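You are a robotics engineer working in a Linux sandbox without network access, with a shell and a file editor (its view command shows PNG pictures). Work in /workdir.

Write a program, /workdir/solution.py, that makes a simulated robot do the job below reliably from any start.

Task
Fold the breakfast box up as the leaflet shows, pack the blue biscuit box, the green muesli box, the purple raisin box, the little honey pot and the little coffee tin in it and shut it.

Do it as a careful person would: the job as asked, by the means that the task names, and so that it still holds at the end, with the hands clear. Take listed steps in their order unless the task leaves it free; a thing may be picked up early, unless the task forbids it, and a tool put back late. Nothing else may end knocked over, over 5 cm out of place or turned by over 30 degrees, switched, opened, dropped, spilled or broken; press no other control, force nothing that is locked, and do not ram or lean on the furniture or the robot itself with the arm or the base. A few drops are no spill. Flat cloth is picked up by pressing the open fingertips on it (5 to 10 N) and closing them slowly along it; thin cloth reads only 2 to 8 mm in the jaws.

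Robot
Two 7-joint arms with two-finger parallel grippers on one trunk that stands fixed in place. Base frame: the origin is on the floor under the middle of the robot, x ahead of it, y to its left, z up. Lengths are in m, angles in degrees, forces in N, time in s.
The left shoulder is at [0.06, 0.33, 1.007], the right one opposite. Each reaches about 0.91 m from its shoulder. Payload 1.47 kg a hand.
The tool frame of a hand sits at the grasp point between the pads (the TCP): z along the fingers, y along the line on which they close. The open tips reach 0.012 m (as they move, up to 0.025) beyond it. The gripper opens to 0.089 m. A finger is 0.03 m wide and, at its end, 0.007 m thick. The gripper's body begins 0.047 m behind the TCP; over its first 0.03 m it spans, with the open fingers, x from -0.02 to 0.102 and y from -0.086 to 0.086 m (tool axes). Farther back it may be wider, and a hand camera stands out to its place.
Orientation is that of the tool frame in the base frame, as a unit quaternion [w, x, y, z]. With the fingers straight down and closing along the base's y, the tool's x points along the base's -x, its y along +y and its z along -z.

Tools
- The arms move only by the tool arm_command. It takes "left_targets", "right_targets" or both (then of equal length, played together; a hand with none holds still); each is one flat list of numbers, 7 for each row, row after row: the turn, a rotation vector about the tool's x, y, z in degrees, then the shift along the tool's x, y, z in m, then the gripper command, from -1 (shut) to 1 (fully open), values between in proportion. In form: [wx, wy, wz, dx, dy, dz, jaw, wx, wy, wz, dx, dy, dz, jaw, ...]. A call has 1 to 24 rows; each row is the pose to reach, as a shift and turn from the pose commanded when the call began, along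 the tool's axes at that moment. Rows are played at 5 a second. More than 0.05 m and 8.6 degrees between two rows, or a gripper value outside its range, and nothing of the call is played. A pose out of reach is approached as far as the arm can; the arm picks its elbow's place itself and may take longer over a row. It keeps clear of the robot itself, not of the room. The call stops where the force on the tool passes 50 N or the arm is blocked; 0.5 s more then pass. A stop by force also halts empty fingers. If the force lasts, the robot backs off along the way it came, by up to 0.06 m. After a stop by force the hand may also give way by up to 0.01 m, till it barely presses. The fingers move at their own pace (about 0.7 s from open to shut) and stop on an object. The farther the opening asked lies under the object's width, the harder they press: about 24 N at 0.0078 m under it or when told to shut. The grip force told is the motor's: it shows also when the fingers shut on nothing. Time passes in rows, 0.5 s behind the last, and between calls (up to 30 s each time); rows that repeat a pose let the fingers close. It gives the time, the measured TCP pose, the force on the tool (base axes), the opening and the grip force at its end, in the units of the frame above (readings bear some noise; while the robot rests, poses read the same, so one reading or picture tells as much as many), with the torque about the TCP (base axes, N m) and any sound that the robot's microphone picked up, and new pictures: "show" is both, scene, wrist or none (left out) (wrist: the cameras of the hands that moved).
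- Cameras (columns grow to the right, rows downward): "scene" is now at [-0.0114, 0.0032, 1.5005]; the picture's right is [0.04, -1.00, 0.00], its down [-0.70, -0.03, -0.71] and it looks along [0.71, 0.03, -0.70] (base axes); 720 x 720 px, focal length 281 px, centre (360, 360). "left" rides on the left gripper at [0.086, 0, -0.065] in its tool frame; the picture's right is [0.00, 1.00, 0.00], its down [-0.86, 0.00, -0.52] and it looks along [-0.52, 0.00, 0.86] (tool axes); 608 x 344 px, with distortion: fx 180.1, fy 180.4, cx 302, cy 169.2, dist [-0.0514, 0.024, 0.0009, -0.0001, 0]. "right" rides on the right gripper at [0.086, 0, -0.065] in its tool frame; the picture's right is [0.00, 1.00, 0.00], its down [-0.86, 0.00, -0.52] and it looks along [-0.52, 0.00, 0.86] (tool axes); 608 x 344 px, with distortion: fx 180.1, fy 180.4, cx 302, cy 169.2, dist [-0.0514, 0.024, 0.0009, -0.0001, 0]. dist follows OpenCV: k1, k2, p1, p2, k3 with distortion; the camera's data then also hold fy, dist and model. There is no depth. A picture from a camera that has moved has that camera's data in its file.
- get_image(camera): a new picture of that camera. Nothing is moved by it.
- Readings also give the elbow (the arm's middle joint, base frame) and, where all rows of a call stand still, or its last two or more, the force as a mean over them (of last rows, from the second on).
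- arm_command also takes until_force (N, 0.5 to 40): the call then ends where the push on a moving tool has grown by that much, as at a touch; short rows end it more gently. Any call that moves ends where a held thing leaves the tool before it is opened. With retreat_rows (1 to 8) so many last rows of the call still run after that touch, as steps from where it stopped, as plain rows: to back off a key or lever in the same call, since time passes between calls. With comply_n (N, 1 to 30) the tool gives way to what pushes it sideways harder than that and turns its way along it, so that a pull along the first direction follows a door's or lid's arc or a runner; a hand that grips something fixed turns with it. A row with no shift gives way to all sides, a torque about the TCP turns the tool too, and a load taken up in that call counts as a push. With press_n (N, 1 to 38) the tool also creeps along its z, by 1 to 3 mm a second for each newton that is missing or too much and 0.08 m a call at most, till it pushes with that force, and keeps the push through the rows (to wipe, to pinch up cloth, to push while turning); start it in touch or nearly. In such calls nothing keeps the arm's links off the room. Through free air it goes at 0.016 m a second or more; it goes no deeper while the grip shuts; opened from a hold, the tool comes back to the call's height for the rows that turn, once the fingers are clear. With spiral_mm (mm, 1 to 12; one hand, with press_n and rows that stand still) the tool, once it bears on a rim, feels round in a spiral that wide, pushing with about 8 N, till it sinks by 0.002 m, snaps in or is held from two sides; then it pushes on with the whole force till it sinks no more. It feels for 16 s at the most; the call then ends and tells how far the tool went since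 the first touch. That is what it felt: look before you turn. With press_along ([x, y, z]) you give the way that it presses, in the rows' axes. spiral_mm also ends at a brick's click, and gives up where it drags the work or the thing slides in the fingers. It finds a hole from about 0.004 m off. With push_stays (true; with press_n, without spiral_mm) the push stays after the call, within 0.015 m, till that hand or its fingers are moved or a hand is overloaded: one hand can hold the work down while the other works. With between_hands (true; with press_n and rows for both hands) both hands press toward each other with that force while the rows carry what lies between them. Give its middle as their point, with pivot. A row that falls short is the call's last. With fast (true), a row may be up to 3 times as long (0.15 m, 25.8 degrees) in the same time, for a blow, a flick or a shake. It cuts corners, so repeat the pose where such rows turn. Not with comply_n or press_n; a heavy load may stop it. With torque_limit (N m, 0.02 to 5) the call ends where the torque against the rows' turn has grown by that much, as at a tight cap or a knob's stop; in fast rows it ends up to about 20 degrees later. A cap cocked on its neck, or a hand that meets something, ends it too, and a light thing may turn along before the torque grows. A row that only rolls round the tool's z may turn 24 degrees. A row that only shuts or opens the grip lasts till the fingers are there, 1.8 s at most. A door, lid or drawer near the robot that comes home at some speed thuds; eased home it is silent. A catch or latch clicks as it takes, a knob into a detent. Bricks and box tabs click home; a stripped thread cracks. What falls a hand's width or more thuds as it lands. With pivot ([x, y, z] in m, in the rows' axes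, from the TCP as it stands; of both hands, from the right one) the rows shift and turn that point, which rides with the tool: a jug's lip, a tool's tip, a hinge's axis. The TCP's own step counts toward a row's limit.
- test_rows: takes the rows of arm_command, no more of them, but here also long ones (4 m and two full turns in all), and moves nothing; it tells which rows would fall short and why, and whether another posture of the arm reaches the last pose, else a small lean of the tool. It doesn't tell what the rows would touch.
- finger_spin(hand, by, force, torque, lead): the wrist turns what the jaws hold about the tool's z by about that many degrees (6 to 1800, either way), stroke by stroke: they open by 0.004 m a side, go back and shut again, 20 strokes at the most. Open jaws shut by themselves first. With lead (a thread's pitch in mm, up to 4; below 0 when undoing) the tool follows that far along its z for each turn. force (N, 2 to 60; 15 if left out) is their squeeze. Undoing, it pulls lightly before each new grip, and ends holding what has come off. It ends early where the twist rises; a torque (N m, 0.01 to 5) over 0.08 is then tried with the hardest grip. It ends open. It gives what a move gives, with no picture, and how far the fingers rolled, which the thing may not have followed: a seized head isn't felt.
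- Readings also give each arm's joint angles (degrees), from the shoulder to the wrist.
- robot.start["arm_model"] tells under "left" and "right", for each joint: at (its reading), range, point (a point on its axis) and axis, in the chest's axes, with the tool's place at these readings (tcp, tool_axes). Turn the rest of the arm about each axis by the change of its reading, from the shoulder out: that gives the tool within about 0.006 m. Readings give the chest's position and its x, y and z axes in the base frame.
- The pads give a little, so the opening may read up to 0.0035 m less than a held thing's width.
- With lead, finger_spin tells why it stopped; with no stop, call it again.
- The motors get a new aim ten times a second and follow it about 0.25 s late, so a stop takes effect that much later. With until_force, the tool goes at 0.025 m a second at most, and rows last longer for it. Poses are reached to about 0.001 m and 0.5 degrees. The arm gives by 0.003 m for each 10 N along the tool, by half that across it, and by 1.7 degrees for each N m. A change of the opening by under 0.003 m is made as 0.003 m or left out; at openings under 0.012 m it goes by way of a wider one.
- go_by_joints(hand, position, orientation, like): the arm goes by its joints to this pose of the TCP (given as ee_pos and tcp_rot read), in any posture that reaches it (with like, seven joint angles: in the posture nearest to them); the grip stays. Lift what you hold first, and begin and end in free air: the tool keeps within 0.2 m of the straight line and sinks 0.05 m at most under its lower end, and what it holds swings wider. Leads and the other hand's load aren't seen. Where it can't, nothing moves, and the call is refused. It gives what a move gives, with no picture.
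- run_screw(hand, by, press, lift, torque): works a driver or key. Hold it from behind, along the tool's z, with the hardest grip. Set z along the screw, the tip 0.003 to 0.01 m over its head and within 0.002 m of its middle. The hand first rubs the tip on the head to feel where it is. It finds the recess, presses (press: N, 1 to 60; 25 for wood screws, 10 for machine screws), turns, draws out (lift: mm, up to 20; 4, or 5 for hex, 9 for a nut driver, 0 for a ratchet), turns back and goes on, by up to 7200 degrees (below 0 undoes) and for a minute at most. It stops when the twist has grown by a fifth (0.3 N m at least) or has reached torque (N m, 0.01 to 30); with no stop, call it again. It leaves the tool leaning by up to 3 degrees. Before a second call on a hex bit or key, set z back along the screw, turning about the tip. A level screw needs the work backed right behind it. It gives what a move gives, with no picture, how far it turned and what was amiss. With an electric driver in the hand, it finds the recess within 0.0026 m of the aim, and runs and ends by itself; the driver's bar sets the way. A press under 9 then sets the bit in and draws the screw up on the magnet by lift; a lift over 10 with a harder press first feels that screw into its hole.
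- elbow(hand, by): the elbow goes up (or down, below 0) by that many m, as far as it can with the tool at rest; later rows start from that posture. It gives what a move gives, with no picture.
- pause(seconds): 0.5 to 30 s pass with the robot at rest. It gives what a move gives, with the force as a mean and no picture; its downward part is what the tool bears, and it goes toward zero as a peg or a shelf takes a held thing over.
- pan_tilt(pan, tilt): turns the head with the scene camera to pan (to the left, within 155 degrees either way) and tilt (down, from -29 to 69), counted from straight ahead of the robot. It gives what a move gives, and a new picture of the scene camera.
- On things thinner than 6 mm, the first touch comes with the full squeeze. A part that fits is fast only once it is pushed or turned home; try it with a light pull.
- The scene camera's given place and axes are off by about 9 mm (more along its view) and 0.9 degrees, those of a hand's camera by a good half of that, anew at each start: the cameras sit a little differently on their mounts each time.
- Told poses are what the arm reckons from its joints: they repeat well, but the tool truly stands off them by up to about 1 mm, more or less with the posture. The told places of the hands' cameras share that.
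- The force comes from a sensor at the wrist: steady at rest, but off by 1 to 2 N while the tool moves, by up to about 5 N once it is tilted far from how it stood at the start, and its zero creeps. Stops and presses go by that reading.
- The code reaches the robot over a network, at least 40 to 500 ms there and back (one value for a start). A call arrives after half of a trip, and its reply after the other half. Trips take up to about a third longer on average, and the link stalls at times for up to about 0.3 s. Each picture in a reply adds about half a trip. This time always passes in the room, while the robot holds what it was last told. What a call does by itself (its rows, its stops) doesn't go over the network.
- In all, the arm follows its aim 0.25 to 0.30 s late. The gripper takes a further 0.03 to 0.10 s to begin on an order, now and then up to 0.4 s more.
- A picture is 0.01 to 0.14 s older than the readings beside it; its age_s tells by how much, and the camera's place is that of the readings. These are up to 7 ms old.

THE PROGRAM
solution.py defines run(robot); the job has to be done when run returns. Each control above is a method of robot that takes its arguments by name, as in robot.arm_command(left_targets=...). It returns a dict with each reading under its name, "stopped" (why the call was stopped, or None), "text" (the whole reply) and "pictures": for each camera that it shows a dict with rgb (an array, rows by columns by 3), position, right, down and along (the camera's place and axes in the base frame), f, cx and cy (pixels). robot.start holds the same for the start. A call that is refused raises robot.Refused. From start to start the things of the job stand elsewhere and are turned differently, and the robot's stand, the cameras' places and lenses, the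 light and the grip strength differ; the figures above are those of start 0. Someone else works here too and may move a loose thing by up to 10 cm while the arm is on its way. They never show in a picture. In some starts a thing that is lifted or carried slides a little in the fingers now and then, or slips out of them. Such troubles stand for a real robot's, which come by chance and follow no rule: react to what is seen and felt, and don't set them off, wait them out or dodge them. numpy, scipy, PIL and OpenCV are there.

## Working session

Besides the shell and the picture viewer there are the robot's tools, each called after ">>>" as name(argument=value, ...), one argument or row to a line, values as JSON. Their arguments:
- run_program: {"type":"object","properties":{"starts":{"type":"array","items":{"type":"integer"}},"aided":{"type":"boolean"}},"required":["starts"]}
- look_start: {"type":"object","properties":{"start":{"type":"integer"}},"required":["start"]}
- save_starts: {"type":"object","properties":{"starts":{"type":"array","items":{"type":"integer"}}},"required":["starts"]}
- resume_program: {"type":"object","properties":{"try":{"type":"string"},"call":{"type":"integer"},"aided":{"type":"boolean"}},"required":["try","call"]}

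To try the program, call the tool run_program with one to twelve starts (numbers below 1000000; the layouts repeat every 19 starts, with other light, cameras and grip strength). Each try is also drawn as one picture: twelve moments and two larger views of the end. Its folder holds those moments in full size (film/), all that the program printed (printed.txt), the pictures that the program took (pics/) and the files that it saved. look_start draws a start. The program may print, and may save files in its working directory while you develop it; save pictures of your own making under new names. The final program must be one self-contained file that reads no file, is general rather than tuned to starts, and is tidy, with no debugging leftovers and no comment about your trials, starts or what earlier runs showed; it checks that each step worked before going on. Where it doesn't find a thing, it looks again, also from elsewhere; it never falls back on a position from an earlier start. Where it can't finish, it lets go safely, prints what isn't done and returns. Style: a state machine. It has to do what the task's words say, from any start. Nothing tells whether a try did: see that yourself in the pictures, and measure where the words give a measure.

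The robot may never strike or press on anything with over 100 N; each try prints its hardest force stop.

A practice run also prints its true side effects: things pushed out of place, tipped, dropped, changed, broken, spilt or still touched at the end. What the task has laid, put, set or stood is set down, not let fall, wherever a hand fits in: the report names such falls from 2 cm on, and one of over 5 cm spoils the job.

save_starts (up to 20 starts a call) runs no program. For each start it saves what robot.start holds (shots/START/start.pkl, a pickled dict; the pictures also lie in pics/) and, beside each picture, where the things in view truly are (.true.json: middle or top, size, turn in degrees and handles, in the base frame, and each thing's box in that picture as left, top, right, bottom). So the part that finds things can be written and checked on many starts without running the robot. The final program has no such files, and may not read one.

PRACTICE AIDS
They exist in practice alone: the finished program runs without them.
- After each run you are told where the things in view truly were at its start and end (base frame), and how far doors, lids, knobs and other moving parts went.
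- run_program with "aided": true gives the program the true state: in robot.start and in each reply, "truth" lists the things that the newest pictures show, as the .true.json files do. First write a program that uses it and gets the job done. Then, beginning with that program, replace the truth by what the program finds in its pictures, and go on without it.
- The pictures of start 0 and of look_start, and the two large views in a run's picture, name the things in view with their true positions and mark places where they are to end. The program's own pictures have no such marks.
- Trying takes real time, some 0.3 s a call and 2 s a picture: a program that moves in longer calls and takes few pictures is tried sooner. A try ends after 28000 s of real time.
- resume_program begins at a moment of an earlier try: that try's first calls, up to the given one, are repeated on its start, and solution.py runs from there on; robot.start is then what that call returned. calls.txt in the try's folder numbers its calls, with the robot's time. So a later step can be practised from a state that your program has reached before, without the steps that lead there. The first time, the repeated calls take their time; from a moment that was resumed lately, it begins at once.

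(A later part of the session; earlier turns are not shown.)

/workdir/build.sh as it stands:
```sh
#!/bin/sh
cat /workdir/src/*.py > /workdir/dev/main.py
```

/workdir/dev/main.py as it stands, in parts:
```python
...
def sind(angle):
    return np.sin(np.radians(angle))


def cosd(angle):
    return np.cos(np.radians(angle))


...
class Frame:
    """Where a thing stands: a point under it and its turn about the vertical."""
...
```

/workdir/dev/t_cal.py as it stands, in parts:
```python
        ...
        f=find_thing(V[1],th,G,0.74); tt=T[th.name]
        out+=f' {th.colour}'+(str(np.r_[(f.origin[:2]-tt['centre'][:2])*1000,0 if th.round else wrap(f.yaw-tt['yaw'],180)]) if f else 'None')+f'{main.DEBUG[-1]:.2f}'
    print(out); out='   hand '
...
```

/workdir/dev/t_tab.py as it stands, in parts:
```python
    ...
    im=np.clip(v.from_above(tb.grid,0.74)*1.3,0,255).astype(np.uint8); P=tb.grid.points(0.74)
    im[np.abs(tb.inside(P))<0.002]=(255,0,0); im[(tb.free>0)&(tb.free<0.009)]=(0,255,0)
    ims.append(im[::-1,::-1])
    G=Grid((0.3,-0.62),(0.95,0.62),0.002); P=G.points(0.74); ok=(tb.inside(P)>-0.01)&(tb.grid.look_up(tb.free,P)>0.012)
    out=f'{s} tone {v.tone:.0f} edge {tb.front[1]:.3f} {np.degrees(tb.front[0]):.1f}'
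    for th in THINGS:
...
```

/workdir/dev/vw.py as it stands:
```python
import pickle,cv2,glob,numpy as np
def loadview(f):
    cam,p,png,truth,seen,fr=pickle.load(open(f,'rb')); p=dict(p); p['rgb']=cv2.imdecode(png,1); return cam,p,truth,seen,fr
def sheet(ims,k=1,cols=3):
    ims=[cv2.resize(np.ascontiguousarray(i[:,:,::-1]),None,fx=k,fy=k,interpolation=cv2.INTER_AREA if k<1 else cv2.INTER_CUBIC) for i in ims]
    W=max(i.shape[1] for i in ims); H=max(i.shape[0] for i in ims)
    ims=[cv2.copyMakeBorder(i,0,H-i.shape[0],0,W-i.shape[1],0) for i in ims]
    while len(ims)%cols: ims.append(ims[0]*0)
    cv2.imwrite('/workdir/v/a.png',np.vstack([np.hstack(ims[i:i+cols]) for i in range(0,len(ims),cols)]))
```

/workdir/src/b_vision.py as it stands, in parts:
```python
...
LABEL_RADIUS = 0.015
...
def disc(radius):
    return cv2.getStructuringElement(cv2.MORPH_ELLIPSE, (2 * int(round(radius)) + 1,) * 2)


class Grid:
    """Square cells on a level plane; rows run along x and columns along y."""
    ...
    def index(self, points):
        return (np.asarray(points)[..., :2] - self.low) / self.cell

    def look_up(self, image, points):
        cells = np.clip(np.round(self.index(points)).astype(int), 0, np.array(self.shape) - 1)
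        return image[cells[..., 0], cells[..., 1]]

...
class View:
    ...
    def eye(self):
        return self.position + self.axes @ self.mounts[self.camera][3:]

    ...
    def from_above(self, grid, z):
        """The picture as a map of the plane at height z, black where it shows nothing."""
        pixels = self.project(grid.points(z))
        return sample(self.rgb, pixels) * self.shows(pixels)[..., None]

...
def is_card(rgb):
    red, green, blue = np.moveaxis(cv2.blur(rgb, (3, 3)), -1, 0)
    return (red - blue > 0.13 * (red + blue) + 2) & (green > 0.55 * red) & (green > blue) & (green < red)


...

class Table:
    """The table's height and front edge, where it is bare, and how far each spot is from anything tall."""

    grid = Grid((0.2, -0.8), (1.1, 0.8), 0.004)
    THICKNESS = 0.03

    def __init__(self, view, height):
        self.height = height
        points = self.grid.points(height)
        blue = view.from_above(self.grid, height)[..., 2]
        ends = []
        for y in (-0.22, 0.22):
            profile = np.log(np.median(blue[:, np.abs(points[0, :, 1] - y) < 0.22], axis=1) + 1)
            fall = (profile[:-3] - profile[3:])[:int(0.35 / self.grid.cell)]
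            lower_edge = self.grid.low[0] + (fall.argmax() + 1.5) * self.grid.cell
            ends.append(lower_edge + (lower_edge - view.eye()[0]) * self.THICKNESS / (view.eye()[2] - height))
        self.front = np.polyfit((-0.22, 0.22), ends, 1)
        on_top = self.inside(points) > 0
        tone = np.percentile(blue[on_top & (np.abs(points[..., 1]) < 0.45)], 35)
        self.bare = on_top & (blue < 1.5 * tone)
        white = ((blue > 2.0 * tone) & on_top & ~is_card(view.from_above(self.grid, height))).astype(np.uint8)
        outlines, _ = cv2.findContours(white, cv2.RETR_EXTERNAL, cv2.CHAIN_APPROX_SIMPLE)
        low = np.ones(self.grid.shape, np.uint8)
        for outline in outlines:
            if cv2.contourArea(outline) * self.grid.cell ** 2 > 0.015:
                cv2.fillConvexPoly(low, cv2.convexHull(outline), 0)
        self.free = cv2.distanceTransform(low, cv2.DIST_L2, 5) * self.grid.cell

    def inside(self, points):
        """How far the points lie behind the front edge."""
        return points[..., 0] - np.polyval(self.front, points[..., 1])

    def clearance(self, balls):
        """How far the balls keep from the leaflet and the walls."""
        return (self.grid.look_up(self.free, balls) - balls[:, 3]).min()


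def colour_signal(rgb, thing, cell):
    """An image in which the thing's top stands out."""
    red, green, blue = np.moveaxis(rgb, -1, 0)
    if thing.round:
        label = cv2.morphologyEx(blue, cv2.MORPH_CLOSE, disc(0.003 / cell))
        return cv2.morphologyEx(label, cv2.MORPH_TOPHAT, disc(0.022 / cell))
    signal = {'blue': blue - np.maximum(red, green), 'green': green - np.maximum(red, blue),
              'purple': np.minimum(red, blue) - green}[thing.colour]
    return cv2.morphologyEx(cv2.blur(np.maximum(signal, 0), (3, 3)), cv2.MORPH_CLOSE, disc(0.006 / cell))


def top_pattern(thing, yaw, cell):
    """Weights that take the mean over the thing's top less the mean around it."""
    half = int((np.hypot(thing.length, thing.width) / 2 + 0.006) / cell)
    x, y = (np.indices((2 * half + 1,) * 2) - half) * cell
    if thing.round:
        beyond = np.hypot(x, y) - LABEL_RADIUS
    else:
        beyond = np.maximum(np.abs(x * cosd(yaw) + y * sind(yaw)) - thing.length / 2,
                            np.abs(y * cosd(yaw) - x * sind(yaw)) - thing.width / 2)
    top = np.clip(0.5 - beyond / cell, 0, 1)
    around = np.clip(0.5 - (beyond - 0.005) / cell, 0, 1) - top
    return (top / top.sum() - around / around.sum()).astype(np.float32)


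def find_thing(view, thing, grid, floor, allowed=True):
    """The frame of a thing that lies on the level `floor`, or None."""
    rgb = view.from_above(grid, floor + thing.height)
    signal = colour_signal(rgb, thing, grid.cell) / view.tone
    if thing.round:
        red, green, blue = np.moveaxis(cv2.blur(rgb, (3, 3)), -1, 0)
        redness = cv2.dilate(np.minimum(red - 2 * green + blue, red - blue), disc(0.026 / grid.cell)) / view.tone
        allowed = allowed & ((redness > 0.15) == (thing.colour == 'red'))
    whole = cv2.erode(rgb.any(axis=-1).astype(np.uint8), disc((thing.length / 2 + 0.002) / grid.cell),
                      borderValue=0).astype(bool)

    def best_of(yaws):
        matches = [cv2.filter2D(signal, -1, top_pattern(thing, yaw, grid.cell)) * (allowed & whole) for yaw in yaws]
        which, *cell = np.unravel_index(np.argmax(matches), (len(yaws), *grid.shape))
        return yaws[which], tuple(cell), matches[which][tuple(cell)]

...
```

View /workdir/v/a.png

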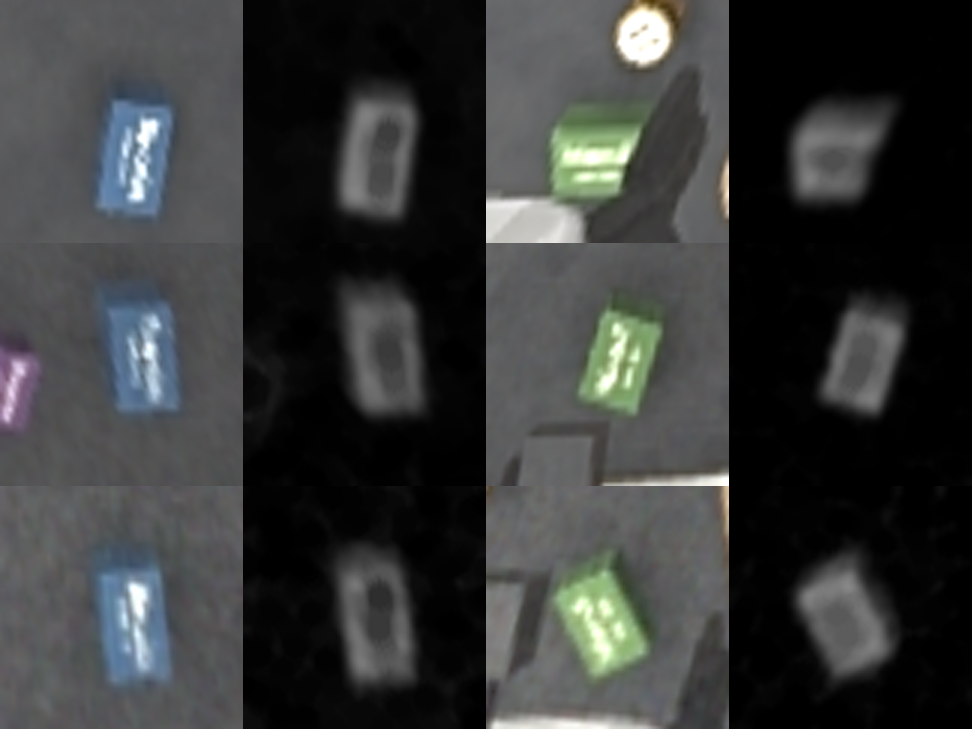

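```bash
cd /workdir && python3 - <<'E'
s=open('src/b_vision.py').read()
a=s.index('class Table:'); b=s.index('def colour_signal')
s=s[:a]+'''class Table:
    """The table's height and front edge, where it is bare, and how far each spot is from anything tall."""

    grid = Grid((0.2, -0.8), (1.1, 0.8), 0.004)
    THICKNESS = 0.03

    def __init__(self, view, height):
        self.height = height
        points, rgb = self.grid.points(height), view.from_above(self.grid, height)
        red, _, blue = np.moveaxis(rgb, -1, 0)
        middle = np.abs(points[0, :, 1]) < 0.45
        warmth = np.percentile(((red - blue) / (red + blue + 1))[:, middle], 30, axis=1)
        fall = np.convolve(warmth, [-1] * 5 + [1] * 5, 'valid')[:int(0.35 / self.grid.cell)]
        floor_ends = self.grid.low[0] + (fall.argmax() + 4.5) * self.grid.cell
        self.front = floor_ends + (floor_ends - view.eye()[0]) * self.THICKNESS / (view.eye()[2] - height)
        on_top = points[..., 0] > self.front
        tone = np.percentile(blue[on_top & middle], 35)
        self.bare = on_top & (blue < 1.7 * tone)
        white = ((blue > 2.0 * tone) & on_top & ~is_card(rgb)).astype(np.uint8)
        low = np.ones(self.grid.shape, np.uint8)
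        for outline in cv2.findContours(white, cv2.RETR_EXTERNAL, cv2.CHAIN_APPROX_SIMPLE)[0]:
            if cv2.contourArea(outline) * self.grid.cell ** 2 > 0.015:
                cv2.fillConvexPoly(low, cv2.convexHull(outline), 0)
        self.free = cv2.distanceTransform(low, cv2.DIST_L2, 5) * self.grid.cell

    def clearance(self, balls):
        """How far the balls keep from the leaflet and the walls."""
        return (self.grid.look_up(self.free, balls) - balls[:, 3]).min()


'''+s[b:]
a=s.index('def colour_signal')
s=s[:a]+'''def colour_signal(rgb, thing, cell):
    """An image in which the thing's top stands out: a box by its colour, a pot or tin by its white label."""
    red, green, blue = np.moveaxis(rgb, -1, 0)
    if thing.round:
        label = cv2.morphologyEx(blue, cv2.MORPH_CLOSE, disc(0.003 / cell))
        return cv2.morphologyEx(label, cv2.MORPH_TOPHAT, disc(0.022 / cell))
    signal = {'blue': blue - np.maximum(red, green), 'green': green - np.maximum(red, blue),
              'purple': np.minimum(red, blue) - green}[thing.colour]
    return cv2.morphologyEx(cv2.blur(np.maximum(signal, 0), (3, 3)), cv2.MORPH_CLOSE, disc(0.012 / cell))


def top_pattern(thing, yaw, cell, ring):
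    """Weights that take the mean over the thing's top less the mean over a ring around it."""
    half = int((np.hypot(thing.length, thing.width) / 2 + ring + 0.001) / cell)
    x, y = (np.indices((2 * half + 1,) * 2) - half) * cell
    if thing.round:
        beyond = np.hypot(x, y) - LABEL_RADIUS
    else:
        beyond = np.maximum(np.abs(x * cosd(yaw) + y * sind(yaw)) - thing.length / 2,
                            np.abs(y * cosd(yaw) - x * sind(yaw)) - thing.width / 2)
    top = np.clip(0.5 - beyond / cell, 0, 1)
    around = np.clip(0.5 - (beyond - ring) / cell, 0, 1) - top
    return (top / top.sum() - around / around.sum()).astype(np.float32)


def find_thing(view, thing, grid, floor, allowed=True):
    """The frame of a thing that lies on the level `floor`, or None."""
    rgb = view.from_above(grid, floor + thing.height)
    signal = colour_signal(rgb, thing, grid.cell) / view.tone
    allowed = allowed & cv2.erode(rgb.any(axis=-1).astype(np.uint8), disc((thing.length / 2 + 0.004) / grid.cell),
                                  borderValue=0).astype(bool)
    if thing.round:
        red, green, blue = np.moveaxis(cv2.blur(rgb, (3, 3)), -1, 0)
        redness = cv2.dilate(np.minimum(red - 2 * green + blue, red - blue), disc(0.026 / grid.cell)) / view.tone
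        allowed = allowed & ((redness > 0.25) == (thing.colour == 'red'))

    def best_of(yaws, ring):
        matches = [cv2.filter2D(signal, -1, top_pattern(thing, yaw, grid.cell, ring)) * allowed for yaw in yaws]
        which, *cell = np.unravel_index(np.argmax(matches), (len(yaws), *grid.shape))
        return yaws[which], tuple(cell), matches[which][tuple(cell)]

    yaw, cell, contrast = best_of([0], 0.005) if thing.round else best_of(np.arange(0, 180, 12), 0.02)
    if DEBUG: DEBUG.append((contrast, redness[cell] if thing.round else 0))
    if contrast < (0.85 if thing.round else 0.14):
        return None
    if not thing.round:
        allowed = allowed & (np.linalg.norm(np.moveaxis(np.indices(grid.shape), 0, -1) - cell, axis=-1)
                             < 0.008 / grid.cell)
        yaw, cell, _ = best_of(yaw + np.arange(-10, 10.1, 1), 0.005)
    return Frame(*(grid.low + np.array(cell) * grid.cell), floor, yaw)
DEBUG=[]


'''
open('src/b_vision.py','w').write(s)
s=open('dev/t_tab.py').read()
s=s.replace("np.abs(tb.inside(P))","np.abs(P[...,0]-tb.front)").replace("(tb.inside(P)>-0.01)","(P[...,0]>tb.front-0.01)").replace("{tb.front[1]:.3f} {np.degrees(tb.front[0]):.1f}","{tb.front:.3f}")
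open('dev/t_tab.py','w').write(s)
s=open('dev/t_cal.py').read()
s=s.replace("{main.DEBUG[-1]:.2f}","{main.DEBUG[-1][0]:.2f}")
open('dev/t_cal.py','w').write(s)
E
./build.sh; python3 dev/t_tab.py; python3 dev/t_cal.py | grep hand
```

```text
0 tone 55 edge 0.452 | [25.9.-1.]0.30/0.07 | [25.-19.87.]0.28/0.02 | [22.14.1.]0.29/0.00 | [27.-4.0.]1.53/0.71 r0.00 | [23.11.0.]1.29/0.00 r0.56
1 tone 60 edge 0.369 | [-18.13.2.]0.23/0.06 | [-12.14.2.]0.33/0.01 | [-20.13.4.]0.34/0.01 | [-10.16.0.]1.56/0.56 r0.08 | [-17.11.0.]1.23/0.01 r0.54
2 tone 66 edge 0.427 | [-8.-5.1.]0.27/0.04 | None0.06/0.01 | [-13.-5.3.]0.30/0.01 | [-15.-10.0.]0.92/0.66 r0.06 | [-15.-4.0.]1.43/0.01 r0.55
3 tone 55 edge 0.377 | [-5.6.0.]0.24/0.04 | [-5.17.71.]0.25/0.01 | [-2.7.1.]0.32/0.01 | [-1.1.0.]1.37/0.69 r0.02 | [-7.8.0.]1.15/0.00 r0.53
4 tone 47 edge 0.377 | [-3.-8.-3.]0.31/0.06 | [-9.-6.-2.]0.38/0.01 | [-3.-10.0.]0.33/0.01 | [-6.-10.0.]2.13/0.60 r0.04 | [-5.-12.0.]1.87/0.00 r0.53
5 tone 68 edge 0.340 | [11.3.0.]0.26/0.04 | [5.-3.1.]0.30/0.01 | [13.3.-3.]0.33/0.00 | [4.-1.0.]1.29/0.74 r0.01 | [13.0.0.]0.99/0.00 r0.67
6 tone 62 edge 0.431 | [4.-1.-1.]0.27/0.05 | [1.-11.-1.]0.34/0.00 | [5.-2.-1.]0.33/0.00 | None0.65/0.65 r0.24 | [8.-3.0.]1.20/0.00 r0.63
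7 tone 55 edge 0.381 | [-2.15.-3.]0.25/0.05 | [-2.9.1.]0.31/0.01 | [-1.13.-6.]0.27/0.01 | [-1.6.0.]1.61/0.71 r0.03 | [-7.12.0.]1.37/0.00 r0.58
8 tone 62 edge 0.377 | [4.12.0.]0.28/0.05 | [-15.9.-4.]0.38/0.03 | [-6.10.12.]0.27/0.00 | [-15.11.0.]1.75/0.70 r0.02 | [-1.10.0.]1.56/0.00 r0.67
9 tone 57 edge 0.336 | [16.8.0.]0.24/0.03 | [10.-4.-3.]0.28/0.01 | [8.6.-9.]0.32/0.02 | [9.-5.0.]1.28/0.71 r0.07 | [14.6.0.]1.02/-0.00 r0.65
10 tone 69 edge 0.439 | [5.-5.0.]0.30/0.05 | [7.-7.0.]0.31/0.01 | [5.-5.3.]0.28/0.01 | [10.-8.0.]1.37/0.55 r0.03 | [5.-5.0.]1.52/0.00 r0.59
11 tone 59 edge 0.440 | [6.21.3.]0.28/0.04 | [37.7.0.]0.26/0.02 | [17.25.2.]0.33/0.01 | [41.4.0.]1.38/0.71 r0.04 | [11.25.0.]1.36/0.00 r0.63
12 tone 60 edge 0.389 | [11.-10.-1.]0.28/0.05 | None0.04/0.01 | [11.-11.-1.]0.31/0.00 | None0.78/0.62 r0.01 | [10.-11.0.]1.64/-0.00 r0.57
13 tone 60 edge 0.423 | [-8.-14.1.]0.22/0.06 | [-12.-27.2.]0.31/0.04 | [-8.-16.0.]0.32/0.01 | [-12.-23.0.]1.53/0.52 r0.03 | [-7.-16.0.]1.27/0.01 r0.43
14 tone 51 edge 0.374 | [-7.22.0.]0.31/0.06 | [-8.1.-4.]0.35/0.01 | [-4.15.1.]0.33/0.01 | [-6.5.0.]1.67/0.69 r0.04 | [-4.21.0.]1.43/-0.00 r0.49
15 tone 46 edge 0.336 | [5.21.1.]0.29/0.08 | [3.21.-3.]0.32/0.02 | [0.16.0.]0.36/0.02 | [3.17.0.]1.51/0.92 r0.05 | [5.18.0.]1.26/0.00 r0.65
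16 tone 56 edge 0.386 | [5.3.0.]0.30/0.05 | None0.11/0.01 | [7.5.0.]0.31/0.01 | [2.6.0.]1.72/0.65 r0.02 | [7.5.0.]1.67/0.00 r0.67
17 tone 67 edge 0.332 | [1.4.1.]0.32/0.04 | [3.0.0.]0.38/0.01 | [0.3.3.]0.30/0.00 | [4.1.0.]1.52/0.76 r0.01 | [2.4.0.]1.31/-0.00 r0.52
18 tone 50 edge 0.344 | [21.-1.0.]0.27/0.04 | [37.-20.-6.]0.29/0.08 | [20.-1.16.]0.30/0.01 | [21.-17.0.]1.62/0.76 r0.01 | [15.-2.0.]1.64/0.00 r0.66
   hand  blue[-0.2  0.5  0. ]0.42 purple[-0.9  0.5  1. ]0.34 red[-0.2  0.5  0. ]1.74 green[-1.6  0.5  0. ]0.30 gold[-0.9  1.2  0. ]1.25 4.0
   hand  blue[-0.2 -1.6  1. ]0.38 purpleNone0.01 red[ 0.5 -1.6  0. ]1.64 green[-0.9  1.2  0. ]0.30 gold[-0.9  0.5  0. ]1.38 3.2
   hand  blue[-0.2 -0.9  0. ]0.37 purple[-0.9 -0.9  0. ]0.42 red[-0.2 -1.6  0. ]1.63 greenNone0.12 gold[-2.3 -3.   0. ]1.25 2.9
   hand  blue[-0.2 -0.2  1. ]0.39 purple[-13.5   1.2 -83. ]0.27 red[0.5 0.5 0. ]1.55 green[ 0.5 -0.2  1. ]0.34 gold[-0.2 -0.2  0. ]1.30 2.9
   hand  blue[-0.2 -0.2  0. ]0.35 purple[-0.2 -0.2  0. ]0.44 redNone0.00 green[-0.2  0.5  0. ]0.29 gold[-0.9  1.2  0. ]1.24 3.5
   hand  blue[-0.2 -2.3  0. ]0.33 purple[ 0.5 -2.3  1. ]0.36 red[ 0.5 -1.6  0. ]1.63 green[-0.2 -0.9  0. ]0.28 gold[-0.2 -0.2  0. ]1.44 3.4
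```

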